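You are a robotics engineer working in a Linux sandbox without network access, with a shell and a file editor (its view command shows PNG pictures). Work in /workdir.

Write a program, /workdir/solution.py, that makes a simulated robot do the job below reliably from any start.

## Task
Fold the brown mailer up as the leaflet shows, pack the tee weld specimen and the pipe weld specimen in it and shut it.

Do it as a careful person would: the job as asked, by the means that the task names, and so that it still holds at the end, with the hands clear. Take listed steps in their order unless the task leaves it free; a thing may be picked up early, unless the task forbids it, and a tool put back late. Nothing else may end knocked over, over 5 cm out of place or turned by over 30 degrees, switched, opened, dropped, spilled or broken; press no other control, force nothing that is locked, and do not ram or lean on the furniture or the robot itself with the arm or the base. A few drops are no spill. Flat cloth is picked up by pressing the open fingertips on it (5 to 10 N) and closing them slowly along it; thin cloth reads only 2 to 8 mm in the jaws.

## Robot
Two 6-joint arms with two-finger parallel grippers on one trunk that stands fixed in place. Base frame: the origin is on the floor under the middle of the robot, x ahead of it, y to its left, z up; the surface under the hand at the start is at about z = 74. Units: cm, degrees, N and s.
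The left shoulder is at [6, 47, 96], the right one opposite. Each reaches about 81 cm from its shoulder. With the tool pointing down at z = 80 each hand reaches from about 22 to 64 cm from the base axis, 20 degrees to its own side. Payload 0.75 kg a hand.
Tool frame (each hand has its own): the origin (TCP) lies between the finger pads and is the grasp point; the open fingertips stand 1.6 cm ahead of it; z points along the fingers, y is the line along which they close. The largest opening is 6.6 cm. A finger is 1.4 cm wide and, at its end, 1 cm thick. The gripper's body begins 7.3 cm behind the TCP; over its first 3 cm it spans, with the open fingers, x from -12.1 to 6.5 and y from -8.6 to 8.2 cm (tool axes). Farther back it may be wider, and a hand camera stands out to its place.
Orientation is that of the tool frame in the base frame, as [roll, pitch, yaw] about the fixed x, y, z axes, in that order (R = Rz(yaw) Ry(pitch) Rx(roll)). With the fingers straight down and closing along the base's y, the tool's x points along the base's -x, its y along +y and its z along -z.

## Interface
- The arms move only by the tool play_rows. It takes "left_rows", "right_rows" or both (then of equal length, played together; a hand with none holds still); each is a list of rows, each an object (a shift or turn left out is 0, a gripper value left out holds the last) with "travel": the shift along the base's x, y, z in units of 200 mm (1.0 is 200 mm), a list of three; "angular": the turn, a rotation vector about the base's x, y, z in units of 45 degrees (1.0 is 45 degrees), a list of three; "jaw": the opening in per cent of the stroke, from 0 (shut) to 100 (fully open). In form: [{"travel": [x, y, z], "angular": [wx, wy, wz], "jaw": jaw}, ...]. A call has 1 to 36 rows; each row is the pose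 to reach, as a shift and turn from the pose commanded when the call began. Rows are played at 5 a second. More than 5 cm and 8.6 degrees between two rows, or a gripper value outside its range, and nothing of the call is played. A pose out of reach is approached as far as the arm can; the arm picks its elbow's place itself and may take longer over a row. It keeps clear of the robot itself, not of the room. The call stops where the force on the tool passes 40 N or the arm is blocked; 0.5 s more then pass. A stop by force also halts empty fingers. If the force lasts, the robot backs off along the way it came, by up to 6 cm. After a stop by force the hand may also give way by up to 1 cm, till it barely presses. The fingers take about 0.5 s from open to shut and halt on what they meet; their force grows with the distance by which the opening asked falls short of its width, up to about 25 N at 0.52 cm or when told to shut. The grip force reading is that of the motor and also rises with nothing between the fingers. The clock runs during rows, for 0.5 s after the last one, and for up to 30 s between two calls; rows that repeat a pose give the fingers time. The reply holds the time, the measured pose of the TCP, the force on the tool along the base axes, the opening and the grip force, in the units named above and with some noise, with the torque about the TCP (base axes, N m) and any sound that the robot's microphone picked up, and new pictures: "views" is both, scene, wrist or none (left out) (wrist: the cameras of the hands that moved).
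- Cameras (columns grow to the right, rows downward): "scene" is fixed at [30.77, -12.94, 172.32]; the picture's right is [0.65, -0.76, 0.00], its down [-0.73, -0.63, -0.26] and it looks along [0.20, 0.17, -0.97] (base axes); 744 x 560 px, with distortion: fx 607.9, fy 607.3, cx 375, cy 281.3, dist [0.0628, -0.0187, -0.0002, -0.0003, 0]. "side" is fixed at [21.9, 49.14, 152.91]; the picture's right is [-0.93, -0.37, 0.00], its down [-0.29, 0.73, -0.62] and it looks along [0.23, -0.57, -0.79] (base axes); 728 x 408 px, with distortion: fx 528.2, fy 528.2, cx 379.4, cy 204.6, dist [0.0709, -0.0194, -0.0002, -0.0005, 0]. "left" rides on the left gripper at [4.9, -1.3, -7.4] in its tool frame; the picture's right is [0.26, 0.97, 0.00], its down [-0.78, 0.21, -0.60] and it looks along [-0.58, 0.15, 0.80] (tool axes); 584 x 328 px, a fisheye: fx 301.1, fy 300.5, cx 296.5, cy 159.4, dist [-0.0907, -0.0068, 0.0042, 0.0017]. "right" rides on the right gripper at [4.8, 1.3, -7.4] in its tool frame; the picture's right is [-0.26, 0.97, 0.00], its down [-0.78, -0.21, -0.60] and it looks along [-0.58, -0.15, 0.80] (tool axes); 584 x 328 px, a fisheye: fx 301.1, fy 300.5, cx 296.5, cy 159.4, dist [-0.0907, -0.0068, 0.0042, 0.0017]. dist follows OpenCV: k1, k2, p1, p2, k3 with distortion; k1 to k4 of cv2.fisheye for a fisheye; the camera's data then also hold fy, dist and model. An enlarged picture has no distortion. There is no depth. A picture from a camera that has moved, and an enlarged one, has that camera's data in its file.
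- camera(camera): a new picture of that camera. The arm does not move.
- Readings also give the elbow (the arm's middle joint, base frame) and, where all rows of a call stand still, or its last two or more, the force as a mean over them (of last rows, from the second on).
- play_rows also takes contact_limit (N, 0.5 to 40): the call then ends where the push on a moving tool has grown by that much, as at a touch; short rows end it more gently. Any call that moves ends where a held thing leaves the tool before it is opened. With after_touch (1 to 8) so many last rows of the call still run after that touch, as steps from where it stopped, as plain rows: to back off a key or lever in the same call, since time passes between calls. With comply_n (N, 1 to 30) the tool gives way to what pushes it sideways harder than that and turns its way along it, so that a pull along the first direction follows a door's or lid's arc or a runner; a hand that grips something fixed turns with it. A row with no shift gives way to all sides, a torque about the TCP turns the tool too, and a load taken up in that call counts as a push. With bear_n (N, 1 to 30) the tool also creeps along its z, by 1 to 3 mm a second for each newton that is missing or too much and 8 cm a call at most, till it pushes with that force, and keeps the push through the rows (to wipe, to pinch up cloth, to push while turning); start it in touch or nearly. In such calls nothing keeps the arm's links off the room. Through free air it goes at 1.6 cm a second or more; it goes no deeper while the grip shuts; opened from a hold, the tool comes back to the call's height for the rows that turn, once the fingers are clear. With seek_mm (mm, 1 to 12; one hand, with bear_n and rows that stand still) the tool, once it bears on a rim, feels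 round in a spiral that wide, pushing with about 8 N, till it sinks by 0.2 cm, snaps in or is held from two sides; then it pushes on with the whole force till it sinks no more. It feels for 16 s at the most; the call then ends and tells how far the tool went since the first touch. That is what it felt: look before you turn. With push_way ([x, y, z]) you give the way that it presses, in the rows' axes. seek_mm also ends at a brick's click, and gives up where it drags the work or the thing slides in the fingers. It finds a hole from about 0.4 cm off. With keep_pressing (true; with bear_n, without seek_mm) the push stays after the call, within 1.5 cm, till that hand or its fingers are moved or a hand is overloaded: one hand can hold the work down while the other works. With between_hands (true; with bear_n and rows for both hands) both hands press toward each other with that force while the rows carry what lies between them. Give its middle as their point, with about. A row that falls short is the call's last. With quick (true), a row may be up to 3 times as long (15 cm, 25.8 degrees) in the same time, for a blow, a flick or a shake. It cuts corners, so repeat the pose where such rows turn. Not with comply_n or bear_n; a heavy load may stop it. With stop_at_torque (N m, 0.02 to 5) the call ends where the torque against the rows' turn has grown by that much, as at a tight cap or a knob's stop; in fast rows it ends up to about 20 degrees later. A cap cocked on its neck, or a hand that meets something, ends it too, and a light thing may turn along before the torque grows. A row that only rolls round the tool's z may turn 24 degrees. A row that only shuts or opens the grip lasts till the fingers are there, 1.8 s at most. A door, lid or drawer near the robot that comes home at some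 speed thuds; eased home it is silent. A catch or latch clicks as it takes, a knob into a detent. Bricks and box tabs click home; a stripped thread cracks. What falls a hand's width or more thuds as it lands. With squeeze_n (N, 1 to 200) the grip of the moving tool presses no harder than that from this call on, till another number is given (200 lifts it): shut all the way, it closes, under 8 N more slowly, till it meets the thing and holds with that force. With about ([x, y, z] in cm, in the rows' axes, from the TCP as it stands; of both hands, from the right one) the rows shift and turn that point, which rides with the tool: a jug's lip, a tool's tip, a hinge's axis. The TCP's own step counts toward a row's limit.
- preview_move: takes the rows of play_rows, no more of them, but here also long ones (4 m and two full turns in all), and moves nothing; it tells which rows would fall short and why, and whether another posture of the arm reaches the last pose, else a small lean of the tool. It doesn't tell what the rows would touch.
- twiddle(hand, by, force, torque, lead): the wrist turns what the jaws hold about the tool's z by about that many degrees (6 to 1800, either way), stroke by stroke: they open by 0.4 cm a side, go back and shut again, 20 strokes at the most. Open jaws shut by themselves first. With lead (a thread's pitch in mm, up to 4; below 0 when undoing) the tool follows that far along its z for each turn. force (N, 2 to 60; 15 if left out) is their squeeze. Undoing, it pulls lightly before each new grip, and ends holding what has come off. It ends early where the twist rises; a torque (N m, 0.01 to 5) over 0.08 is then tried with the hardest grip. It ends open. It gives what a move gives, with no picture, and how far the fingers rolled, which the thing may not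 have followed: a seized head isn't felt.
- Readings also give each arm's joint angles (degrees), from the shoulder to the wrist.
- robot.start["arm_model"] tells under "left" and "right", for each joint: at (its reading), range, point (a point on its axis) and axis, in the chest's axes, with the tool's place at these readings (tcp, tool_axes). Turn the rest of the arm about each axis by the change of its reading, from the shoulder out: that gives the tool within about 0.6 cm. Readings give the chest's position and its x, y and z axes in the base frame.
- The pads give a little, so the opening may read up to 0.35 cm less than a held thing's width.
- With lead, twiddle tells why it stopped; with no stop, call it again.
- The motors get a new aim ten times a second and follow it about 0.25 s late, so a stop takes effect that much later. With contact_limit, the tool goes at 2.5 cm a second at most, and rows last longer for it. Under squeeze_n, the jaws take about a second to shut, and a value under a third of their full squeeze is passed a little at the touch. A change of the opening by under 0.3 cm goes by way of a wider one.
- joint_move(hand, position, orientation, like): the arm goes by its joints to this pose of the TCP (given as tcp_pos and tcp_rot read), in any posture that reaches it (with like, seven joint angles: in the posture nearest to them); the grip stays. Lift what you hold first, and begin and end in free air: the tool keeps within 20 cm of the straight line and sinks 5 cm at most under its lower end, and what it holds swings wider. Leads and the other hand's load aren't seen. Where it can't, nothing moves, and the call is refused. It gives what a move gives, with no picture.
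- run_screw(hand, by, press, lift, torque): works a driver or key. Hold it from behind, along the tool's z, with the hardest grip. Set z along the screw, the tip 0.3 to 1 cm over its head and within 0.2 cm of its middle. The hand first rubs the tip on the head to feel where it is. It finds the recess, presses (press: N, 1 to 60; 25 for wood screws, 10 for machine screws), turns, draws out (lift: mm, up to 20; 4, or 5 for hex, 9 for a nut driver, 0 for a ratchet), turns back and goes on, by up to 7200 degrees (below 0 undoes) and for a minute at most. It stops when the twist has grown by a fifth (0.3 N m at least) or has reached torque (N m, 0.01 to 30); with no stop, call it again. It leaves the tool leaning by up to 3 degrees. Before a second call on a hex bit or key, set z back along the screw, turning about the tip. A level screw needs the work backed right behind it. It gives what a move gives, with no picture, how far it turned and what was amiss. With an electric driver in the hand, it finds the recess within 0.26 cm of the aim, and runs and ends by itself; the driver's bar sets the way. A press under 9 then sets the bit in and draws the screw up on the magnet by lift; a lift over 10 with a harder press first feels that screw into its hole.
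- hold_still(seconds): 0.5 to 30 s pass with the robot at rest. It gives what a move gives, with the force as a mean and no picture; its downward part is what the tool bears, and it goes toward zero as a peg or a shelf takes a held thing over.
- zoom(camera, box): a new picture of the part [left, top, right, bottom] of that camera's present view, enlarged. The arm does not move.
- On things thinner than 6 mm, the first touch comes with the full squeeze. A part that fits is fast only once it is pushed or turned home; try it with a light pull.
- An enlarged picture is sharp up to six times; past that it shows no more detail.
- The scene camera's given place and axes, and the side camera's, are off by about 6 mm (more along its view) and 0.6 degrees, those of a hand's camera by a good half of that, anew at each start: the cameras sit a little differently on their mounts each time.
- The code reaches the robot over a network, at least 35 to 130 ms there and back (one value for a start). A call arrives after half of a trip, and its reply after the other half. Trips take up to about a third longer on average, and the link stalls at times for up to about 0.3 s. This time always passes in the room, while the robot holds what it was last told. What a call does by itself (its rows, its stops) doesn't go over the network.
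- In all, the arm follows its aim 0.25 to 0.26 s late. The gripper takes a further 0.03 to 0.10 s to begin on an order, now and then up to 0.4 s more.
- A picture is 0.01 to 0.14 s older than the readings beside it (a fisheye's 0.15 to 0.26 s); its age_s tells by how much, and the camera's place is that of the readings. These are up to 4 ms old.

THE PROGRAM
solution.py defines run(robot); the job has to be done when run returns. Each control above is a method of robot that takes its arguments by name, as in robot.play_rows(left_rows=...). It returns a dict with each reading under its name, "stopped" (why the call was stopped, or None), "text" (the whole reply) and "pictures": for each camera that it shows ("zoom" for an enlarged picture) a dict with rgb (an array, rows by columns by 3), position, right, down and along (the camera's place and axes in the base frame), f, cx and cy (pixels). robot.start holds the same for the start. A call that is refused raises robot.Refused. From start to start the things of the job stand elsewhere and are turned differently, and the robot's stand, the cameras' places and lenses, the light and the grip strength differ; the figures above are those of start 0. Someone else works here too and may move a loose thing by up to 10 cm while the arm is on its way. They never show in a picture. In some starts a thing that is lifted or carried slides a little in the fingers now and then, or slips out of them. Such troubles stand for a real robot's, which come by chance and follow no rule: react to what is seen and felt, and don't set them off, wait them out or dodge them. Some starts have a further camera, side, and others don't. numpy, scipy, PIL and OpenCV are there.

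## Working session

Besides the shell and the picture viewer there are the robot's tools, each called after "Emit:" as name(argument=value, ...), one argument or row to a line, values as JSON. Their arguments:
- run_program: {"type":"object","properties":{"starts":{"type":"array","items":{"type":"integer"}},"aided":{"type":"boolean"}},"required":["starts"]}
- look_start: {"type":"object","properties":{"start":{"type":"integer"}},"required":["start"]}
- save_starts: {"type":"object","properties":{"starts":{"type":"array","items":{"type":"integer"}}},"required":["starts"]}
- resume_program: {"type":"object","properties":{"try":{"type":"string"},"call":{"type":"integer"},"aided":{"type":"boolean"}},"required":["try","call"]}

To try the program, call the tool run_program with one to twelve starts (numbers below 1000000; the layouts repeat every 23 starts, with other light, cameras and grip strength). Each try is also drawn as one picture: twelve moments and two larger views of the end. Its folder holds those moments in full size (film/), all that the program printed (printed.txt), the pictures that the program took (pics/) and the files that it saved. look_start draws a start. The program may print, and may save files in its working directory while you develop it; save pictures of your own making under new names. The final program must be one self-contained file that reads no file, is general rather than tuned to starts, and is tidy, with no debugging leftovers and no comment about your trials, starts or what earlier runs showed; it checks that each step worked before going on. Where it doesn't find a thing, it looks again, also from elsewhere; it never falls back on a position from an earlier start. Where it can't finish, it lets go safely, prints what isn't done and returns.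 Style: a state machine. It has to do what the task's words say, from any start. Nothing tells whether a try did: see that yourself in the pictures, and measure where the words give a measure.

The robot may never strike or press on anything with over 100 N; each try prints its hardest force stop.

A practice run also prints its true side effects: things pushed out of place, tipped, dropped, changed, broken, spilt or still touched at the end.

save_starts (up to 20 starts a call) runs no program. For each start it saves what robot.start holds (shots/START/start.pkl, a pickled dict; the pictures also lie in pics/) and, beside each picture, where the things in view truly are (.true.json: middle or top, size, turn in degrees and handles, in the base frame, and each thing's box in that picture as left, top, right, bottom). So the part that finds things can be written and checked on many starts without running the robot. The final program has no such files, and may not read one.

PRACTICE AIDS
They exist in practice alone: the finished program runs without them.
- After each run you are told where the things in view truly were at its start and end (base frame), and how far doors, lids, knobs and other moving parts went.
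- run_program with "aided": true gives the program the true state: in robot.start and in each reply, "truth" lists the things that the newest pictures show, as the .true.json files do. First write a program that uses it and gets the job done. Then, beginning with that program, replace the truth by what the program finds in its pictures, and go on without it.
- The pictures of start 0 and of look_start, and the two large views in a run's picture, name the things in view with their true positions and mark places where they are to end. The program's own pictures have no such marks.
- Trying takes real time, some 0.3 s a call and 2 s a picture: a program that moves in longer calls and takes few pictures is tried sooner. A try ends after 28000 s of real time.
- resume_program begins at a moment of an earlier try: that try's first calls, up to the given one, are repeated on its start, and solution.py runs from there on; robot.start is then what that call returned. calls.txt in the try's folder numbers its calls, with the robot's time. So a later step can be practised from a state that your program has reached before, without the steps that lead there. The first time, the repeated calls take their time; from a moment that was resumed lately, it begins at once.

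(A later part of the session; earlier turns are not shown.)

```bash
cd /workdir; cat src/fit.py src/hands.py
```

```text
# ---------------------------------------------------------------- seeing the mailer while it is being folded

CREASES = NAMES[1:]
CELL, CORNER = 0.1, vec(-23, -12)


def blank_chart():
    """The flat blank as a picture in which each panel has its number, from 1."""
    chart = np.zeros((400, 460), np.uint8)
    for number, panel in enumerate(PANELS.values(), 1):
        cv2.fillPoly(chart, [np.round(((np.array(panel[3]) - CORNER) / CELL - 0.5) * 8).astype(np.int32)], number, shift=3)
    return chart


def lineage(name):
    return [] if name == 'floor' else [name] + lineage(PANELS[name][0])


CHART = blank_chart()
EDGES = [edge_points(panel[3], 0.5) for panel in PANELS.values()]
EDGE_POINT, EDGE_OUT = (np.concatenate(a) for a in zip(*EDGES))
EDGE_PANEL = np.concatenate([[i] * len(points) for i, (points, _) in enumerate(EDGES)])
CARRIED = np.array([[crease in lineage(name) for crease in CREASES] for name in NAMES])


def frames(box):
    """Axes and origins of all panels in the base frame."""
    Rs, ts = map(np.array, zip(*placements(box.angles).values()))
    return box.R @ Rs, box.world(ts)


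def cast(axes, origins, eye, rays):
    """The panel that each ray meets first (-1 for none) and how far off."""
    o = np.einsum('pi,pij->pj', eye - origins, axes).astype(np.float32)[:, :, None]
    d = axes.transpose(0, 2, 1).astype(np.float32) @ rays.T.astype(np.float32)
    far = -o[:, 2] / np.where(np.abs(d[:, 2]) < 1e-4, 1e-4, d[:, 2])
    u, v = ((o[:, i] + far * d[:, i] - np.float32(CORNER[i])) / CELL for i in (0, 1))
    met = cv2.remap(CHART, u, v, cv2.INTER_NEAREST) == np.arange(1, len(axes) + 1)[:, None]
    far = np.where(met & (far > 0), far, np.inf)
    nearest = far.min(0)
    return np.where(np.isfinite(nearest), far.argmin(0), -1), nearest


class Evidence:
    """A thinned-out view: which of its rays show card, which show table, and how bright the card is."""

    def __init__(self, view, box, step):
        pixels = np.mgrid[2:view.w - 2:step, 2:view.h - 2:step].reshape(2, -1).T
        brown, light = (a[pixels[:, 1], pixels[:, 0]] for a in (view.brown, view.light))
        rays = view.rays(pixels)
        near = np.linalg.norm(np.cross(box.world(0, 4, 3) - view.position, rays), axis=1) < 30
        keep = near & ((brown > 0.55) | (light > 0.5))
        self.eye, self.rays = view.position, rays[keep]
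        self.card, self.shade = brown[keep] > 0.55, np.log(light[keep] + 0.05)

    def cost(self, axes, origins):
        """Low where the panels cover card and nothing else, and each is of one shade."""
        panel = cast(axes, origins, self.eye, self.rays)[0]
        good = (panel >= 0) & self.card
        count, total = np.bincount(panel[good], None, len(NAMES)), np.bincount(panel[good], self.shade[good], len(NAMES))
        spread = 8 * (self.shade[good] - (total / np.maximum(count, 1))[panel[good]]) ** 2
        return (panel >= 0).sum() - 2 * good.sum() + np.minimum(spread, 1.2).sum()


def search_box(views, guesses, loose):
    """The mailer as it roughly is: near one of the guesses, its loose creases at any angle. The last view is the widest."""
    evidence = [Evidence(view, guesses[0], 5 if view.fisheye else 7) for view in views]
    expected = guesses[0].angles

    def cost(b, some=evidence):
        axes, origins = frames(b)
        return sum(e.cost(axes, origins) for e in some) + 0.05 * sum(min(abs(b.angles[k] - expected[k]), 40) for k in loose)

    def shifted(b, x, y, yaw):
        return Box(b.x + x, b.y + y, b.yaw + yaw, b.angles)

    def folded(b, name, angle):
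        return b.bent({name: angle, name.replace('inner', 'top'): angle})

    def polish(box):
        for size in (1.0, 0.5, 0.3):
            for _ in range(3):
                before = box
                for way in np.diag([size, size, 4 * size]):
                    box = min([box] + [shifted(box, *(k * way)) for k in (-1, 1, -2, 2)], key=cost)
                if box is before:
                    break
            for name in loose:
                angles = np.arange(0, 121, 10) if size > 0.3 else box.angles[name] + vec(-6, -3, 3, 6)
                box = min([box] + [folded(box, name, a) for a in angles], key=cost)
        return box

    grid = np.mgrid[-12:13:2, -12:13:2, -24:25:12].reshape(3, -1).T
    moved = min((shifted(guesses[0], *move) for move in grid), key=lambda b: cost(b, evidence[-1:]))
    starts = [min(guesses, key=cost)]
    if np.linalg.norm(moved.origin - starts[0].origin) > 2.5 or abs(moved.yaw - starts[0].yaw) > 13:
        starts.append(min((moved.bent(g.angles) for g in guesses), key=cost))
    return min(map(polish, starts), key=cost)


def find_edges(view, box, reach):
    """The card's edges that a view should show: their points, panels, image normals, offsets in pixels and weights."""
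    axes, origins = frames(box)
    R = axes[EDGE_PANEL]
    points = np.einsum('nij,nj->ni', R, EDGE_POINT) + origins[EDGE_PANEL]
    out, face = np.einsum('nij,nj->ni', R, EDGE_OUT), R[:, :, 2]
    pixels, normals = image_normals(view, points, np.cross(face, out), out)
    points += face * MID * np.sign(((view.project(points + MID * face) - pixels) * normals).sum(1))[:, None]
    pixels = view.project(points)
    distance = np.linalg.norm(points - view.position, axis=1)
    inner, depth = cast(axes, origins, view.position, view.rays(pixels - 3.5 * normals))
    outer, behind = cast(axes, origins, view.position, view.rays(pixels + 3.5 * normals))
    rim = outer < 0
    step = (behind > distance + 1.0) | (np.abs((axes[outer, :, 2] * face).sum(1)) < 0.8)
    shown = view.inside(pixels, reach + 4) & (inner == EDGE_PANEL) & (outer != EDGE_PANEL) & (rim | step) & (behind > distance - 1.0)
    points, pixels, normals, rim = points[shown], pixels[shown], normals[shown], rim[shown]
    s = np.arange(-reach - 3, reach + 3.01, 0.5)
    line = pixels[:, None] + s[None, :, None] * normals[:, None]
    card, light = np.clip(sample(view.brown, line), 0, 1), sample(view.light, line)

    def sides(a):
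        total = np.cumsum(a, 1)
        return (total[:, 5:-7] - total[:, :-12]) / 5, (total[:, 11:-1] - total[:, 6:-6]) / 5
    (card_in, card_out), (shade_in, shade_out) = sides(card), sides(np.log(light + 0.05))
    strength = np.where(rim[:, None], (card_in - card_out) * np.clip((shade_out + 1.2) / 0.4, 0.3, 1),
                        2 * np.abs(shade_in - shade_out) * np.minimum(card_in, card_out))
    s = s[6:-6]
    i = (strength * np.exp(-0.5 * (s / reach) ** 2))[:, 1:-1].argmax(1) + 1
    low, peak, high = (strength[np.arange(len(i)), i + k] for k in (-1, 0, 1))
    offset = s[i] + np.clip(0.25 * (high - low) / np.maximum(2 * peak - low - high, 1e-3), -0.5, 0.5)
    weight = np.clip((peak - 0.12) / 0.4, 0, 1) * np.where(rim, 1, 0.5)
    return points, EDGE_PANEL[shown], normals, offset, weight


def refine_box(views, box, slack, play):
    """Fits the mailer, and each view's camera within its play (cm, degrees), to the card's edges.

    slack: how far x, y, yaw and each crease may stray. Returns the mailer and the share of the edges that fit.
    """
    own = len(slack)
    spread = np.concatenate([slack] + [np.repeat(p, 3) for p in play])
    moved = np.zeros(len(spread))
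    for reach in (10, 7, 5, 3, 3):
        axes, origins = frames(box)
        hinges = np.array([[R @ vec(*PANELS[n][1], 0) + t, R @ PANELS[n][2]] for n, R, t in zip(CREASES, axes[1:], origins[1:])])
        parts = []
        for k, view in enumerate(views):
            points, panels, normals, offset, weight = find_edges(view, box, reach)
            slopes = pixel_slopes(view, points, normals)
            J = np.zeros((len(points), len(spread)))
            J[:, :2], J[:, 2] = slopes[:, :2], np.radians(np.cross(points - box.origin, slopes)[:, 2])
            J[:, 3:own] = np.radians((np.cross(points[:, None] - hinges[:, 0], slopes[:, None]) * hinges[:, 1]).sum(2)) * CARRIED[panels]
            J[:, own + 6 * k:own + 6 * k + 6] = -np.c_[slopes, np.radians(np.cross(points - view.position, slopes))]
            parts.append((J, offset, weight))
        J, offset, weight = map(np.concatenate, zip(*parts))
        step = np.zeros(len(spread))
        for _ in range(6):
            w = weight / (1 + ((offset - J @ step) / (reach / 3)) ** 2) / 4 ** 2
            step = np.linalg.solve(J.T @ (w[:, None] * J) + np.diag(spread ** -2.0), J.T @ (w * offset) - moved / spread ** 2)
        moved += step
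        box = Box(box.x + step[0], box.y + step[1], box.yaw + step[2], {k: box.angles[k] + a for k, a in zip(CREASES, step[3:])})
        for view, change in zip(views, step[own:].reshape(-1, 6)):
            view.position, view.axes = view.position + change[:3], rot_of(np.radians(change[3:])) @ view.axes
    return box, np.sum((weight > 0.2) & (np.abs(offset - J @ step) < 1.5)) / max(len(weight), 100)


def see_box(views, guesses, loose, firm):
    """The mailer that the views show, and the share of its edges that fit. Firm creases keep their angles."""
    views = [copy.copy(view) for view in views]
    slack = [3, 3, 10] + [0.5 if k in firm else 8 if k.replace('top', 'inner') in loose else 4 for k in CREASES]
    play = [(0.1, 0.3) if view.fisheye else (0.02, 0.03) for view in views]
    return refine_box(views, search_box(views, guesses, loose), slack, play)


def register(view, box):
    """Corrects a fixed camera's pose so that it shows the flat blank where it is; returns the share of edges that fit."""
    seen = find_blank(view, box.yaw + np.arange(-6, 7, 2))[0]
    view.axes = rot_of(np.cross(unit(seen.origin - view.position), unit(box.origin - view.position))) @ view.axes
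    for _ in range(2):
        share = refine_box([view], box, [0.01] * (3 + len(CREASES)), [(0.6, 0.6)])[1]
    return share


# ---------------------------------------------------------------- moving about the mailer and looking at it

CALIBRATION = ((0, 0, 0, 27), (-45, 10, -50, 24), (-80, 25, -90, 22), (-165, 15, -70, 24), (-110, 0, 0, 22),
               (70, 15, -70, 24), (0, 35, -90, 22), (0, 20, -10, 20), (20, 0, 0, 18), (-30, 40, -120, 20))
PARKING = ((30, 38, 92), (26, 16, 104), (22, 50, 106))
LOOKOUTS = (((22, -4.5, 19), (160, 25, 160)), ((24, -8, 23), (150, 28, 150)))
SQUARE = -90.0


class Hands(Body):
    """Places and azimuths are given in the box frame for the right side; s = -1 mirrors them."""

    def __init__(self, robot):
        super().__init__(robot)
        self.box = None                             # the mailer as last seen, or as expected since
        self.scene = None                           # the scene camera, once it has been set against the arms
        self.firm = {'topR', 'innerR', 'topL', 'innerL'}

    def hand(self, s):
        return self.right if s > 0 else self.left

    def at(self, s, x, y, z):
        return self.box.world(s * x, y, z)

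    def way(self, x, y, z):
        return self.box.R @ vec(x, y, z)

    def facing(self, s, spin, tilt=0.0, toward=0.0):
        return self.box.R @ (tool(spin, tilt, toward) if s > 0 else tool(180 - spin, tilt, 180 - toward))

    def leaning(self, lean, R):
        """Tool axes turned about the long creases, the fingers toward the lid's side."""
        return rot(self.way(1, 0, 0), lean) @ R

    def on(self, name, s, x, y, **angles):
        """A point of a panel, given on the flat blank, and the normal of the panel's outer face."""
        R, t = placements({**self.box.angles, **angles})[name]
        return self.box.world(R @ vec(s * x, y, 0) + t), -self.box.R @ R[:, 2]

    def park_pose(self, arm, which=0):
        return vec(*PARKING[which]) * (1, arm.side, 1), tool(0), OPEN

    def look_pose(self, s, which=0):
        (x, y, z), (spin, tilt, toward) = LOOKOUTS[which]
        frame = Box(np.clip(self.box.x, 32, 42), np.clip(self.box.y, -10, 10), SQUARE)
        R = tool(spin, tilt, toward) if s > 0 else tool(180 - spin, tilt, 180 - toward)
        return frame.world(s * x, y, z), frame.R @ R, OPEN

    # ------------------------------------------------------------ free air

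    def obstacles(self, arm):
        card, other = card_points(self.box), self.hand(arm.side)
        return np.r_[card[card[:, 2] > TABLE + 1], gripper_points(*other.aim, other.jaw)]

    def route(self, arm, goal):
        """Stops through free air to a pose: straight if there is room, else by a detour on the hand's own side."""
        s, points, (tip, R), found = -arm.side, self.obstacles(arm), arm.aim, []
        goal = tuple(old if new is None else new for new, old in zip((*goal, None, None), (tip, R, arm.jaw)))
        need = min(1.5, room_around(tip, R, arm.jaw, points) - 0.3, room_around(*goal, points) - 0.3)
        detours = [[]]
        for aside in (self.at(s, 24, -4, 14), self.at(s, 31, -2, 16), self.at(s, 36, 6, 18)):
            back, over = (tip - 8 * R[:, 2],), (goal[0] - 8 * goal[1][:, 2], goal[1])
            detours += [[(aside,)], [(aside, goal[1])], [(aside,), (aside, goal[1])], [back, (aside, goal[1]), over],
                        [back, (aside,), (aside, goal[1]), over]]
        for detour in detours:
            try:
                stops = self.plan({arm: detour + [goal]})[arm]
            except Trouble:
                continue
            found.append((min(room_around(*stop[:3], points) for stop in stops), stops))
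            if found[-1][0] >= need:
                break
        if not found:
            raise Trouble('the %s hand cannot reach %s' % (arm.name, np.round(goal[0], 1)))
        return max(found, key=lambda way: way[0])[1]

    def travel(self, goals, **options):
        """goals: arm -> pose."""
        self.follow({arm: self.route(arm, goal) for arm, goal in goals.items()}, **options)

    def rise(self, *arms, by=4.0):
        self.move({arm: [(arm.aim[0] + by * Z,)] for arm in arms}, speed=8)

    def withdraw(self):
        """Lets go of whatever the fingers hold and draws both hands back."""
        for arm in self.arms.values():
            tip, R = arm.aim
            jaw = min(max(arm.gap, arm.jaw) + 2.0, OPEN)
            for back in (-8 * R[:, 2] + 2 * Z, 7 * Z, -4 * R[:, 2], 3 * Z):
                try:
                    self.go(arm, (tip + 0.5 * Z, R, jaw), (tip + back,), speed=6, squeeze_n=200)
                    break
                except (Trouble, self.robot.Refused):
                    continue

    def press(self, spots, level=CARD, give=0.6):
        """Sets hands down on the card or the table until their arms give way by so much. spots: arm -> (point, R, jaw).

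        Returns how much higher than expected each hand has come to rest.
        """
        def pose(arm, height):
            point, R, jaw = spots[arm]
            return point + 1.3 * min(height, 0) * R[:, 2] * (1, 1, 0) + (level + clearance(R, jaw) + height) * Z, R, jaw

        self.move({arm: [pose(arm, 3), pose(arm, 0.8)] for arm in spots})
        self.settle(*spots)
        self.move({arm: [pose(arm, -max(give + 0.1, 0.5))] for arm in spots}, speed=2.5, hold=1)
        felt = {arm: arm.pose()[0][2] - pose(arm, 0)[0][2] for arm in spots}
        if max(felt.values()) > 0.8:
            raise Trouble('something lies under the fingers')
        light = {arm: [pose(arm, max(felt[arm], -0.7) - give - 0.05)] for arm in spots if arm.error()[2] < give - 0.1}
        if light:
            self.move(light, speed=2.5, hold=1)
        return felt

    # ------------------------------------------------------------ looking

    def overhead(self, middle, radius):
        """An enlarged picture from the scene camera."""
        camera = self.scene or View(self.robot.start['pictures']['scene'])
        half = min(radius * camera.f[0] / np.linalg.norm(middle - camera.position), camera.h / 2)
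        column, row = np.clip(camera.project(middle), half / 2, (camera.w - half / 2, camera.h - half / 2))
        corners = np.clip([column - half, row - half, column + half, row + half], 0, (camera.w, camera.h) * 2)
        view = colours(View(self.robot.zoom(camera='scene', box=corners.astype(int).tolist())['pictures']['zoom']))
        view.position, view.axes = camera.position, camera.axes
        return view

    def find_mailer(self):
        for which in range(len(PARKING)):
            for arm in self.arms.values():
                self.jump(arm, *self.park_pose(arm, which)[:2])
            box, share = find_blank(colours(View(self.picture('scene'))))
            if share > 0.4:
                return box
        raise Trouble('the flat mailer was not found')

    def shoot(self, arm, box):
        """Pictures of the flat blank from one hand in many postures."""
        shots, s = [], arm.side
        for spin, tilt, toward, height in CALIBRATION:
            R = tool(spin * s, tilt, toward * s)
            sight = R @ unit((-0.58, 0.15 * s, 0.8))
            tip = box.origin + vec(3, 4 * s, 0) - sight * height / max(-sight[2], 0.6) - R @ vec(4.9, 0, -9)
            tip[0], tip[2] = np.clip(tip[0], 28, 42), max(tip[2], TABLE + 8)
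            while arm.solve(tip, R, HOME, 5) is None and tip[1] * s < 40:
                tip[1] += 2 * s
            self.go(arm, (tip, R))
            self.wait(0.7)
            shots.append(Shot(arm, self.picture(arm.name)))
        self.go(arm, self.park_pose(arm))
        shots = [shot for shot in shots if shot.measure(box)]
        if len(shots) < 6:
            raise Trouble('the %s hand saw too little of the mailer' % arm.name)
        return shots

    def calibrate(self):
        """Finds the errors of both arms and of the scene camera, with the flat blank as the target."""
        box = self.find_mailer()
        for arm in self.arms.values():
            self.go(arm, self.park_pose(arm))
        before = self.overhead(box.world(0, 6, 0), 32)
        register(before, box)
        shots = self.shoot(self.left, box) + self.shoot(self.right, box)
        view = self.overhead(box.world(0, 6, 0), 32)
        view.position, view.axes = before.position, before.axes
        if not see_box([view], [box], (), CREASES)[0].near(box, 0.4, 0.4, 1.0):
            raise Trouble('the mailer has been moved')
        box = fit_arms([self.left, self.right], box, shots)
        if register(view, box) < 0.5:
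            raise Trouble('the scene camera does not show the mailer clearly')
        self.box, self.scene = box, View(self.robot.start['pictures']['scene'])
        self.scene.position, self.scene.axes = view.position, view.axes

    def look(self, loose=(), others=()):
        """Finds the mailer anew. loose: the creases that have been worked on; others: what else it may be like."""
        found = []
        for which in range(len(LOOKOUTS)):
            self.travel({self.hand(s): self.look_pose(s, which) for s in (1, -1)})
            self.wait(0.7)
            views = [Shot(arm, self.picture(arm.name)).view for arm in self.arms.values()]
            views.append(self.overhead(self.box.world(0, 3, 4), 32))
            firm = {name for name in self.firm if name.replace('top', 'inner') not in loose}
            for doubtful in (loose, [name for name in CREASES if name not in firm and 'top' not in name]):
                found.append(see_box(views, [self.box, *others], doubtful, firm))
                box, share = max(found, key=lambda sight: sight[1])
                if share > 0.52:
                    self.box = box
                    return
        if share < 0.35:
            raise Trouble('the mailer is not seen clearly')
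        self.box = box
```

```bash
cd /workdir; cat src/folds.py
```

```text
# ---------------------------------------------------------------- folding

class Folds(Hands):
    """Card springs back to a little over half of its fold, so each crease is bent well past its final angle."""

    def sweep(self, arm, name, pose, to, speed=8):
        """Leads a hand along pose(angle) while a crease goes to an angle."""
        self.go(arm, *[pose(a) for a in span(self.box.angles[name], to)], speed=speed)
        self.box.angles[name] = to

    # ------------------------------------------------------------ from flat to the first grip

    def drag(self, goal):
        """Slides the flat blank to a place with both hands pressing on it."""
        turn = np.clip(wrap(goal.yaw - self.box.yaw), -80, 80)
        goal = Box(goal.x, goal.y, self.box.yaw + turn, self.box.angles)
        stages = [self.box.toward(goal, f) for f in np.linspace(0, 1, 2 + int(abs(turn) / 8))]
        across = 14 * vec(1, 0, 0) if abs(wrap(self.box.yaw - SQUARE)) < 90 else 14 * vec(-1, 0, 0)
        paths = {}
        for arm in self.arms.values():
            points = [stage.world(-arm.side * across) for stage in stages]
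            tools = [tool(0, tilt, -55 * arm.side) for tilt in (0, 12, 24, 36, 45)]
            tools = [R for R in tools if all(arm.solve(p, R, HOME, 8) is not None for p in points)]
            if not tools:
                raise Trouble('the %s hand cannot follow the mailer' % arm.name)
            paths[arm] = [(p, tools[0], 0.0) for p in points]
        self.move({arm: [(path[0][0] + 10 * Z, *path[0][1:])] for arm, path in paths.items()})
        self.press({arm: path[0] for arm, path in paths.items()}, give=0.7)
        self.move({arm: [(vec(p[0], p[1], arm.aim[0][2]),) for p, _, _ in path[1:]] for arm, path in paths.items()},
                  speed=5, hold=3)
        self.box = goal
        self.rise(*paths, by=10)

    def peel_wing(self):
        """Raises the right wing: a finger presses on its edge and takes it along by friction."""
        arm, holder, now = self.right, self.left, max(self.box.angles['wingR'], 0)
        hold, R = self.facing(1, 135, 25, 45), self.facing(1, 90, 21, 72)
        hinge, out = self.at(1, WING_X, 16.7, 0), self.way(1, 0, 0)
        self.move({holder: [(self.at(1, -6, 16.7, 6), hold, 0)], arm: [(self.at(1, 15, 16.7, 6), R, 0)]})
        self.press({holder: (self.at(1, -6, 16.7, 0), hold, 0)})
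        felt = self.press({arm: (hinge + (WING + 1.45) * out, R, 0.0)}, level=0, give=0.15)[arm]
        ground = np.clip(felt, -0.4, 0.3) + clearance(R, 0) - WING * sind(now)
        edge = hinge + (WING * cosd(now) - 0.5) * out
        self.move({arm: [(vec(*edge[:2], arm.aim[0][2]),)], holder: [(holder.aim[0] + 0.5 * out,)]}, speed=5)
        self.creep(arm, 0.5 * Z, 6)
        self.creep(arm, 0.5 * Z, 6)
        for a in span(now + 8, 88, 15):
            reach = WING * cosd(a) + 1.0 - np.interp(a, (30, 75), (1.5, 0.2))
            self.go(arm, (hinge + reach * out + (WING * sind(min(a, 58 + now)) + ground) * Z,), speed=5)
        self.wait(4)
        self.go(arm, (self.at(1, 14, 16.7, 5),), (self.at(1, 14, 16.7, 9),), speed=8)
        self.rise(holder)
        self.box.angles['wingR'] = 46

    def wing_grip(self, back, wing, lead=0.0, play=0.0, out=0.0):
        """Fingers astride the right wing's edge; they are steeper than the wing by lead."""
        edge = self.on('wingR', 1, 13.15, 17.0, back=back, lid=0, wingR=wing)[0]
        R = self.box.R @ placements({'back': back, 'wingR': wing + lead})['wingR'][0]
        across = 2.1 * sind(lead) / cosd(lead)
        return edge + R @ vec(out - 2.1, 0, across / 2), R @ np.array([-Y, Z, -X]).T, across + 2 * play

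    def lift_lid(self, most=88):
        """Lifts the lid by its wing, which starts the back wall's crease."""
        arm, holder = self.right, self.left
        hold, spot = self.facing(-1, 70, 35, 100), self.at(-1, 3, 1, 0)
        back, wing = max(self.box.angles['back'], 0), self.box.angles['wingR']
        lead = max(54 - wing, 0)
        start = self.wing_grip(back, wing, lead, 1.2, 4.5)
        self.move({holder: [(spot + 8 * Z, hold, 0)], arm: [(start[0] + 5 * Z, *start[1:]), start]})
        self.press({holder: (spot, hold, 0)})
        self.settle(arm)
        self.go(arm, self.wing_grip(back, wing, lead, 1.2), self.wing_grip(back, wing, lead, 0.3), speed=5)
        self.go(arm, *[self.wing_grip(back, wing + a, lead - a, 0.3) for a in span(0, lead)],
                self.wing_grip(back, wing + lead), speed=2, hold=2, squeeze_n=12)
        self.sweep(arm, 'back', lambda a: self.wing_grip(a, np.interp(a, (back + 8, 70), (wing + lead, -16))), most, 10)
        self.wait(8)
        self.sweep(arm, 'back', lambda a: self.wing_grip(a, -3), 54, 12)
        self.box.angles.update(back=46, wingR=3)
        self.go(arm, self.wing_grip(53, -3, 0, 1.3), self.wing_grip(53, -3, 0, 1.3, 6), speed=12, squeeze_n=200)
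        self.rise(holder, by=8)

    def front_grip(self, wall, floor=0.0, lead=0.0, play=0.0, out=0.0):
        """Fingers astride the front wall's edge. Wall and floor are slopes; the fingers are steeper by lead."""
        hinge = vec(4.6, HALF_Y - 2 * HALF_Y * cosd(floor), 2 * HALF_Y * sind(floor) + 0.4)
        edge = hinge + WALL * vec(0, -cosd(wall), sind(wall))
        up, normal = vec(0, -cosd(wall + lead), sind(wall + lead)), vec(0, sind(wall + lead), cosd(wall + lead))
        along = -up * cosd(8) - X * sind(8)
        across = 3.3 * sind(lead) / cosd(lead)
        return (self.box.world(edge + (out - 3.3) * up + across / 2 * normal),
                self.box.R @ np.array([np.cross(along, normal), -normal, along]).T, min(across + 2 * play, OPEN))

    def raise_front(self, place, most=110):
        """Presses the raised lid down, which tips the front wall into the air, and bends that wall in the other hand."""
        arm, holder, back = self.right, self.left, self.box.angles['back']
        R = self.facing(-1, 0, 22, 135)

        def on_lid(angle, off=0.0):
            point, normal = self.on('lid', -1, 4.0, HALF_Y + 10.0, back=angle, lid=0)
            return against(point - off * normal, -normal, R)

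        self.go(holder, (on_lid(back)[0] + 5 * Z, R, 0), on_lid(back, 1.5))
        self.go(holder, *[on_lid(a) for a in span(back, 2)], speed=6)
        floor = back - 4
        wall = floor + max(self.box.angles['front'], 0)
        lead = max(72 - wall, 0)
        self.go(arm, self.front_grip(wall, floor, lead, 3, 12), self.front_grip(wall, floor, lead, 3, 5))
        self.settle(arm)
        self.go(arm, self.front_grip(wall, floor, lead, 3), self.front_grip(wall, floor, lead, 0.2), speed=6)
        self.go(arm, *[self.front_grip(wall + a, floor, lead - a) for a in span(0, lead, 5)], speed=4, hold=2)
        self.go(holder, (holder.aim[0] + 14 * Z,), self.look_pose(-1))
        self.go(arm, *[self.front_grip(np.interp(f, (0, floor), (85, wall + lead)), f) for f in span(floor, 0, 5)], speed=10)
        self.box = self.box.toward(place, 1).bent({'front': 85})
        self.go(arm, self.front_grip(85), speed=6)
        self.sweep(arm, 'front', self.front_grip, most, 10)
        self.wait(5)
        self.go(arm, *[self.front_grip(a) for a in span(most, 80)], self.front_grip(60, 0, 20, 3), speed=10, hold=2)
        self.box.angles['front'] = 60
        self.rise(arm, by=8)

    # ------------------------------------------------------------ front and back walls

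    def hold_flap(self):
        """Presses the left side flap on the table with open fingers."""
        R, spot = self.facing(-1, 0, 18, 180), self.at(-1, 17.8, 0, 0)
        self.go(self.left, (spot + 12 * Z, R, OPEN))
        self.press({self.left: (spot, R, OPEN)}, give=0.7)

    def set_front(self, most=158):
        arm, R = self.right, self.facing(1, 105, 20, 172)

        def pose(front, off=0.0):
            point, normal = self.on('front', 1, 3.2, -HALF_Y - np.interp(front, (90, 125), (4.9, 4.4)), front=front)
            if front < 90:
                point, normal = point - self.way(0, cosd(front), 0), self.way(0, -1, 0)
            return against(point + off * normal, normal, R)

        self.hold_flap()
        start = pose(self.box.angles['front'], 1.3)
        self.go(arm, (start[0] + 9 * Z, R, 0), start)
        self.sweep(arm, 'front', pose, most)
        self.wait(11)
        self.sweep(arm, 'front', pose, 70, 12)
        self.box.angles['front'] = 88
        self.rise(arm, self.left, by=10)

    def set_back(self, most=158):
        arm = self.right

        def pose(back, r=16.8, off=0.0):
            R = self.facing(1, 190, 58, np.interp(r, (12, 16.8), (216, np.interp(back, (45, 100), (178, 195)))))
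            point, normal = self.on('back', 1, 6.2, HALF_Y + r, back=back)
            return against(point + off * normal, normal, R)

        self.hold_flap()
        start = pose(self.box.angles['back'], off=2.5)
        self.go(arm, (self.at(1, 20, -4, 16), start[1], 0), (start[0] + self.way(8, 0, 0),), start)
        self.sweep(arm, 'back', pose, 128)
        self.go(arm, *[pose(128, r) for r in span(16.8, 4.5, 1)], speed=8)
        self.sweep(arm, 'back', partial(pose, r=4.5), most)
        self.wait(12)
        self.sweep(arm, 'back', partial(pose, r=4.5), 89, 10)
        self.box.angles['back'] = 86
        self.go(arm, (arm.aim[0] + self.way(11, 2, 2),), (self.at(1, 21, 0, 10),))
        self.rise(self.left, by=12)

    def wall_grip(self, s, x, lean, jaw=0.0, height=3.0, roll=0.0):
        """Fingers astride the front wall; roll tips the mailer about the floor's edge on this hand's side."""
        point = self.on('front', s, x, -HALF_Y - 2.2, front=90 - (min(lean, 5) if jaw else lean))[0] + (height - 2.2) * Z
        edge, turn = self.at(s, HALF_X, 0, 0), rot(self.way(0, 1, 0), s * roll)
        return edge + turn @ (point - edge), turn @ self.leaning(lean, self.facing(s, 0, 15, 180)), jaw

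    def hold_wall(self, s, x):
        """Grips the front wall from above, at x toward the hand's own side."""
        arm, grip = self.hand(s), partial(self.wall_grip, s, x)
        self.go(arm, grip(25, 4, 14), grip(17, 4, 7.5))
        self.settle(arm)
        self.go(arm, grip(9, 4, 4.5), grip(4, 2), grip(4, 0.6), speed=6)
        self.go(arm, grip(4), speed=2, hold=3)
        self.box.angles['front'] = 86

    def leave_wall(self, s, x):
        grip = partial(self.wall_grip, s, x)
        self.go(self.hand(s), grip(4, 2.5), grip(10, 4, 4.5), grip(17, 4, 7.5), grip(25, 4, 14), speed=10)

    def slide(self, goal):
        """Takes the mailer by its front wall and slides it to a place."""
        s, start, path = 1 if self.box.y < goal.y else -1, self.box, []
        self.hold_wall(s, 2.0)
        for share in span(0, 1, 0.25):
            self.box = start.toward(goal, share)
            path.append(self.wall_grip(s, 2.0, 4))
        self.go(self.hand(s), *path, speed=5, hold=2)
        self.leave_wall(s, 2.0)

    # ------------------------------------------------------------ ears and sides

    def fold_ear(self, s, name, most=156):
        arm, wall, way = (self.hand(s), 'front', -1) if name[0] == 'f' else (self.hand(s), 'back', 1)
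        first, last = (vec(150, 56, 180), vec(170, 60, 180)) if way < 0 else (vec(150, 56, 188), vec(160, 60, 162))

        def pose(ear, off=0.0):
            R = self.facing(s, *first + (last - first) * np.clip(ear / 90, 0, 1))
            radius = np.interp(ear, (0, 90, 120), (4.1, 3.1, 2.8))
            point, normal = self.on(name, s, EAR_X + radius, way * (HALF_Y + 2.3), **{name: ear, wall: 86})
            return against(point + off * normal, normal, R)

        start = pose(self.box.angles[name], 1.4)
        self.go(arm, (start[0] + self.way(8 * s, 0, 5), start[1], 0), (start[0] + self.way(5 * s, 0, 1),), start)
        self.sweep(arm, name, pose, most)
        self.wait(7)
        self.sweep(arm, name, pose, 75, 10)
        self.box.angles[name] = 86
        self.go(arm, (self.at(s, 20, 0, 8),))

    def back_stop(self, s, off=0.0):
        """Fingers behind the back wall."""
        point, normal = self.on('back', s, 7.3, HALF_Y + 4.1)
        return against(point + off * normal, normal, self.facing(s, 188, 65, 207))

    def straighten_back(self, s):
        """Pushes the back wall upright from behind."""
        arm, start = self.hand(s), self.back_stop(s, 1.0)
        self.travel({arm: (start[0] + self.way(7 * s, 0, 1), start[1], 0)})
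        self.go(arm, start)
        self.box.angles['back'] = 95
        self.go(arm, self.back_stop(s), speed=4, hold=8)
        self.box.angles['back'] = 87
        self.go(arm, self.back_stop(s, 0.8), (start[0] + self.way(8 * s, 0, 1),), speed=12)

    def under_side(self, s, angle):
        """Fingers under the side flap, which stands at an angle."""
        outer, top, inner = sided(s, 'outer', 'top', 'inner')
        tilt = np.interp(angle, (20, 90), (55, 24))
        R = self.facing(s, np.interp(tilt, (24, 35, 45, 55), (265, 220, 175, 160)), tilt, 180)
        point, normal = self.on(inner, s, np.interp(angle, (35, 90), (20.1, 19.1)), -2, **{outer: angle, top: 0, inner: 0})
        return against(point + 1.5 * sind(max(35 - angle, 0)) * normal, normal, R)

    def over_side(self, s, angle, wall=90.0):
        """One finger on the inner wall, which has been rolled over by an angle, and the other outside the outer wall."""
        outer, top, inner = sided(s, 'outer', 'top', 'inner')
        tilt = np.interp(angle, (0, 90, 165), (24, 14, 0))
        R = self.leaning(np.interp(angle, (0, 60), (0, 8)), self.facing(s, np.interp(angle, (0, 30), (265, 270)), tilt, 180))
        along = np.interp(angle, (0, 60, 135, 148, 160, 180), (19.1, 19.0, 20.5, 20.8, 21.3, 20.5))
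        point, normal = self.on(inner, s, along, -2, **{outer: wall, top: angle / 2, inner: angle / 2})
        n = np.abs(normal @ R)
        finger = point + normal * (0.7 * n[0] + 0.5 * n[1] + CARD / 2)
        out = R[:, 1] * np.sign(R[:, 1] @ self.way(s, 0, 0))
        room = HALF_X + WALL * cosd(wall) + np.interp(angle, (75, 120, 160, 180), (1.6, 0.5, 0.4, 0.1)) - s * self.box.local(finger)[0]
        jaw = np.clip(room / cosd(tilt) - 0.5, 0, OPEN * min(angle / 50, 1))
        return finger + out * (0.5 + jaw / 2), R, jaw

    def raise_side(self, s):
        """Stands a side flap up. If it lies on the table, the hand on the front wall tips the mailer to let a finger under."""
        arm, holder, outer = self.hand(s), self.hand(-s), sided(s, 'outer')[0]
        flat = self.box.angles[outer] < 22
        now = 14 if flat else self.box.angles[outer] - 8
        start = self.under_side(s, now)
        self.travel({arm: (start[0] + self.way(4 * s, 0, 0.3), start[1], 0)})
        if flat:
            self.go(holder, *[self.wall_grip(-s, 5.5, 4, roll=a) for a in (5, 10)], speed=8)
        self.go(arm, start, speed=8)
        if flat:
            self.go(holder, *[self.wall_grip(-s, 5.5, 4, roll=a) for a in (5, 0)], speed=6)
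        self.box.angles[outer] = now
        self.sweep(arm, outer, partial(self.under_side, s), 90)

    def lower_side(self, s):
        arm, outer = self.hand(s), sided(s, 'outer')[0]
        self.sweep(arm, outer, partial(self.under_side, s), 36, 14)
        self.box.angles[outer] = 43
        self.go(arm, (arm.aim[0] + self.way(4 * s, 0, 0),))

    def catch_side(self, s):
        """Stands up a side that has been rolled over before and has sprung back; returns how far it is rolled."""
        arm, (outer, top, inner) = self.hand(s), (self.box.angles[name] for name in sided(s, 'outer', 'top', 'inner'))
        start = self.over_side(s, top + inner, outer)
        self.travel({arm: (start[0] + self.way(1.5 * s, 0, 4), *start[1:])})
        self.go(arm, *[self.over_side(s, top + inner + 10 * f, outer + f * (90 - outer)) for f in np.linspace(0, 1, 6)], speed=6)
        self.box.angles[sided(s, 'outer')[0]] = 90
        return top + inner + 10

    def roll_side(self, s, now=0.0):
        """Rolls the inner wall over the ears, pinches the side and presses its tab into the floor's slot."""
        arm, clicks = self.hand(s), self.clicks
        self.go(self.hand(-s), self.wall_grip(-s, 5.5, 1), speed=6)
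        for a, b in ((now, max(now, 148)), (max(now, 148), 160), (160, 168), (168, 180)):
            self.go(arm, *[self.over_side(s, c) for c in span(a, b, 4)], speed=6)
        self.box.angles.update(zip(sided(s, 'top', 'inner', 'fear', 'bear'), (95, 85, 90, 90)))
        low = arm.aim[0]
        for up, squeeze in ((0, 8), (1.0, 10), (1.5, 13)):
            self.go(arm, (low + up * Z, None, 0), speed=4, hold=2, squeeze_n=6)
            self.go(arm, (None, None, 0), hold=4, squeeze_n=200)
            self.go(arm, (low + (up / 2 - 1.2) * Z,), speed=2, hold=2, squeeze_n=squeeze)
            if self.clicks > clicks:
                break
        self.go(arm, (None, None, 2.5), (arm.aim[0] - 8 * arm.aim[1][:, 2],), speed=8, squeeze_n=200)
        self.travel({arm: self.look_pose(s)})

    # ------------------------------------------------------------ wings, tuck flap and lid

    def lid_grip(self, s, jaw=0.0, up=0.0, lean=3.0):
        """Fingers astride the upright lid, from above; it leans forward by lean."""
        point = self.on('lid', s, 3.0, 18.6 + up, lid=90 + lean - self.box.angles['back'])[0]
        return point, self.leaning(lean + up, self.facing(s, 0, 8 + 2 * up, 180)), jaw

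    def fold_wing(self, s, most=176):
        arm, holder, name, grip = self.hand(s), self.hand(-s), sided(s, 'wing')[0], partial(self.lid_grip, -s)

        def pose(wing, off=0.0):
            R = self.facing(s, 150, 62, np.interp(wing, (0, 90), (188, 162)))
            point, normal = self.on(name, s, WING_X + np.interp(wing, (0, 90, 120), (4.3, 3.4, 3.1)), 17.0, **{name: wing})
            return against(point + off * normal, normal, R)

        self.travel({holder: grip(OPEN, 3.5, 19)})
        self.go(holder, grip(OPEN, 3.5), speed=12)
        self.settle(holder)
        self.go(holder, grip(OPEN, 0.5), grip(0.8), speed=7)
        self.go(holder, grip(), speed=2, hold=3)
        self.box.angles['lid'] = 93 - self.box.angles['back']
        start = pose(self.box.angles[name], 1.4)
        self.travel({arm: (start[0] + self.way(5 * s, 0, 0), start[1], 0)})
        self.go(arm, start)
        self.sweep(arm, name, pose, most)
        self.wait(7)
        self.sweep(arm, name, pose, 80, 10)
        self.box.angles[name] = 92
        self.go(arm, (self.at(s, 20, 0, 14),))
        self.go(holder, grip(5), grip(5, 3.5), grip(5, 3.5, 19), speed=12)
        self.box.angles['lid'] = 0

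    def tuck_grip(self, lid, tuck, jaw=0.0, up=0.0):
        """Fingers astride the tuck flap, from its free end."""
        point = self.on('tuck', 1, 0.0, 22.7, lid=lid, tuck=tuck)[0]
        R = self.leaning(self.box.angles['back'] - 90 + lid + tuck, self.facing(1, 180, 23, 180))
        return point - up * R[:, 2], R, jaw

    def fold_tuck(self, most=88):
        arm, lid, now = self.right, self.box.angles['lid'], self.box.angles['tuck']
        self.travel({self.left: self.park_pose(self.left), arm: self.tuck_grip(lid, now, 5, 6)})
        self.settle(arm)
        self.go(arm, self.tuck_grip(lid, now, 5), self.tuck_grip(lid, now, 0.8), speed=8)
        self.go(arm, self.tuck_grip(lid, now), speed=2, hold=3)
        self.box.angles['back'] += 2
        self.sweep(arm, 'tuck', lambda a: self.tuck_grip(lid + np.interp(a - now, (0, 10, 60), (0, 5, 3)), a), most, 7)
        self.wait(7)
        rest = 0.58 * most
        self.sweep(arm, 'tuck', partial(self.tuck_grip, lid), rest, 10)
        self.go(arm, self.tuck_grip(lid, rest, 3), self.tuck_grip(lid, rest, 3, 6), speed=10)
        self.box.angles['back'] -= 2

    def on_tuck(self, lid, tuck, off=0.0, spare=OPEN):
        """One finger on the tuck flap; the other is clear of the lid by spare."""
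        R = self.leaning(max(lid + tuck / 2 - 90, 20), self.facing(1, 180, np.interp(lid, (0, 30), (22, 10)), 180))
        across = R[:, 1] * np.sign(R[:, 1] @ self.way(0, 1, 0))
        point, normal = self.on('tuck', 1, -4.0, 21.0 + np.interp(lid + tuck, (50, 100, 125), (4.3, 4.0, 3.5)), lid=lid, tuck=tuck)
        n = np.abs(normal @ R)
        inner = point + normal * (0.7 * n[0] + 0.5 * n[1] + off) + 0.5 * across
        point, normal = self.on('lid', 1, -4.0, 18.0, lid=lid)
        jaw = ((point - inner) @ normal + 0.7 * abs(normal @ R[:, 0])) / (across @ normal) + spare
        jaw = min(jaw, np.interp(lid, (6, 22), (0, OPEN)))
        return inner + across * jaw / 2, R, jaw

    def on_lid(self, lid, lean, jaw):
        """The rear finger on the lid."""
        R = self.leaning(lean, self.facing(1, 180, np.interp(lean, (0, 30), (16, 10)), 180))
        across = R[:, 1] * np.sign(R[:, 1] @ self.way(0, 1, 0))
        point, normal = self.on('lid', 1, -4.0, 17.8, lid=lid)
        return point + normal * 0.7 * abs(normal @ R[:, 0]) - across * jaw / 2, R, jaw

    def shut_lid(self):
        """Pinches the tuck flap in behind the front wall and presses the lid home, the other hand backing the mailer."""
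        arm, holder, lid, tuck = self.right, self.left, self.box.angles['lid'], self.box.angles['tuck']
        start, stop = self.on_tuck(lid, tuck, 2.0), self.back_stop(-1, 1.0)
        self.travel({holder: (stop[0] + self.way(-7, 0, 1), stop[1], 0), arm: (start[0] + 2.5 * Z, *start[1:])})
        self.move({holder: [stop], arm: [start]}, speed=8)
        self.settle(holder, arm)
        self.box.angles['back'] = 90
        self.move({holder: [self.back_stop(-1, -0.2)], arm: [self.on_tuck(lid, tuck)]}, speed=4)
        stages = [(lid, tuck, OPEN, 0)] + [stage for stage in TUCKING if stage[1] > tuck + 5 and (stage[0] > lid - 8 or stage[1] > 100)]
        for a, b in zip(stages, stages[1:]):
            poses = [(self.on_tuck(c[0], c[1], 0, c[2]), c[3]) for c in np.linspace(a, b, 3)[1:]]
            self.go(arm, *[(tip + push * self.way(0.5, 1, -0.4), R, jaw) for (tip, R, jaw), push in poses], speed=6)
        for stage in PRESSING:
            self.go(arm, self.on_lid(*stage), speed=6)
        self.box.angles.update(lid=90, tuck=90)
        self.wait(15)
        self.go(arm, self.on_lid(94, 16, OPEN), self.on_lid(94, 16, 3.0), speed=4, hold=4)
        self.go(arm, self.on_lid(94, 16, 4.5), speed=4)
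        self.go(arm, (arm.aim[0] + 1.5 * Z,), speed=2)
        self.move({arm: [(arm.aim[0] + 2 * Z,), (arm.aim[0] + 8 * Z,)],
                   holder: [self.back_stop(-1, 1.0), (self.at(-1, 18, 8, 8),)]}, speed=8)


# lid, tuck flap, the rear finger's room over the lid, and how far the hand leads against the card's spring
TUCKING = ((8, 55, OPEN, 0), (15, 70, OPEN, 0), (24, 85, OPEN, 0.2), (35, 98, 3, 0.6), (43, 108, 1.0, 1.0),
           (47, 114, -0.25, 0.8), (51, 119, -0.3, 0.4), (60, 119, -0.3, 0.3), (68, 117, -0.3, 0.3))
# lid, the fingers' lean and their opening
PRESSING = ((72, 22, 4.0), (77, 3, 4.2), (82, 3, OPEN), (92, 6, OPEN), (101, 8, OPEN))
```

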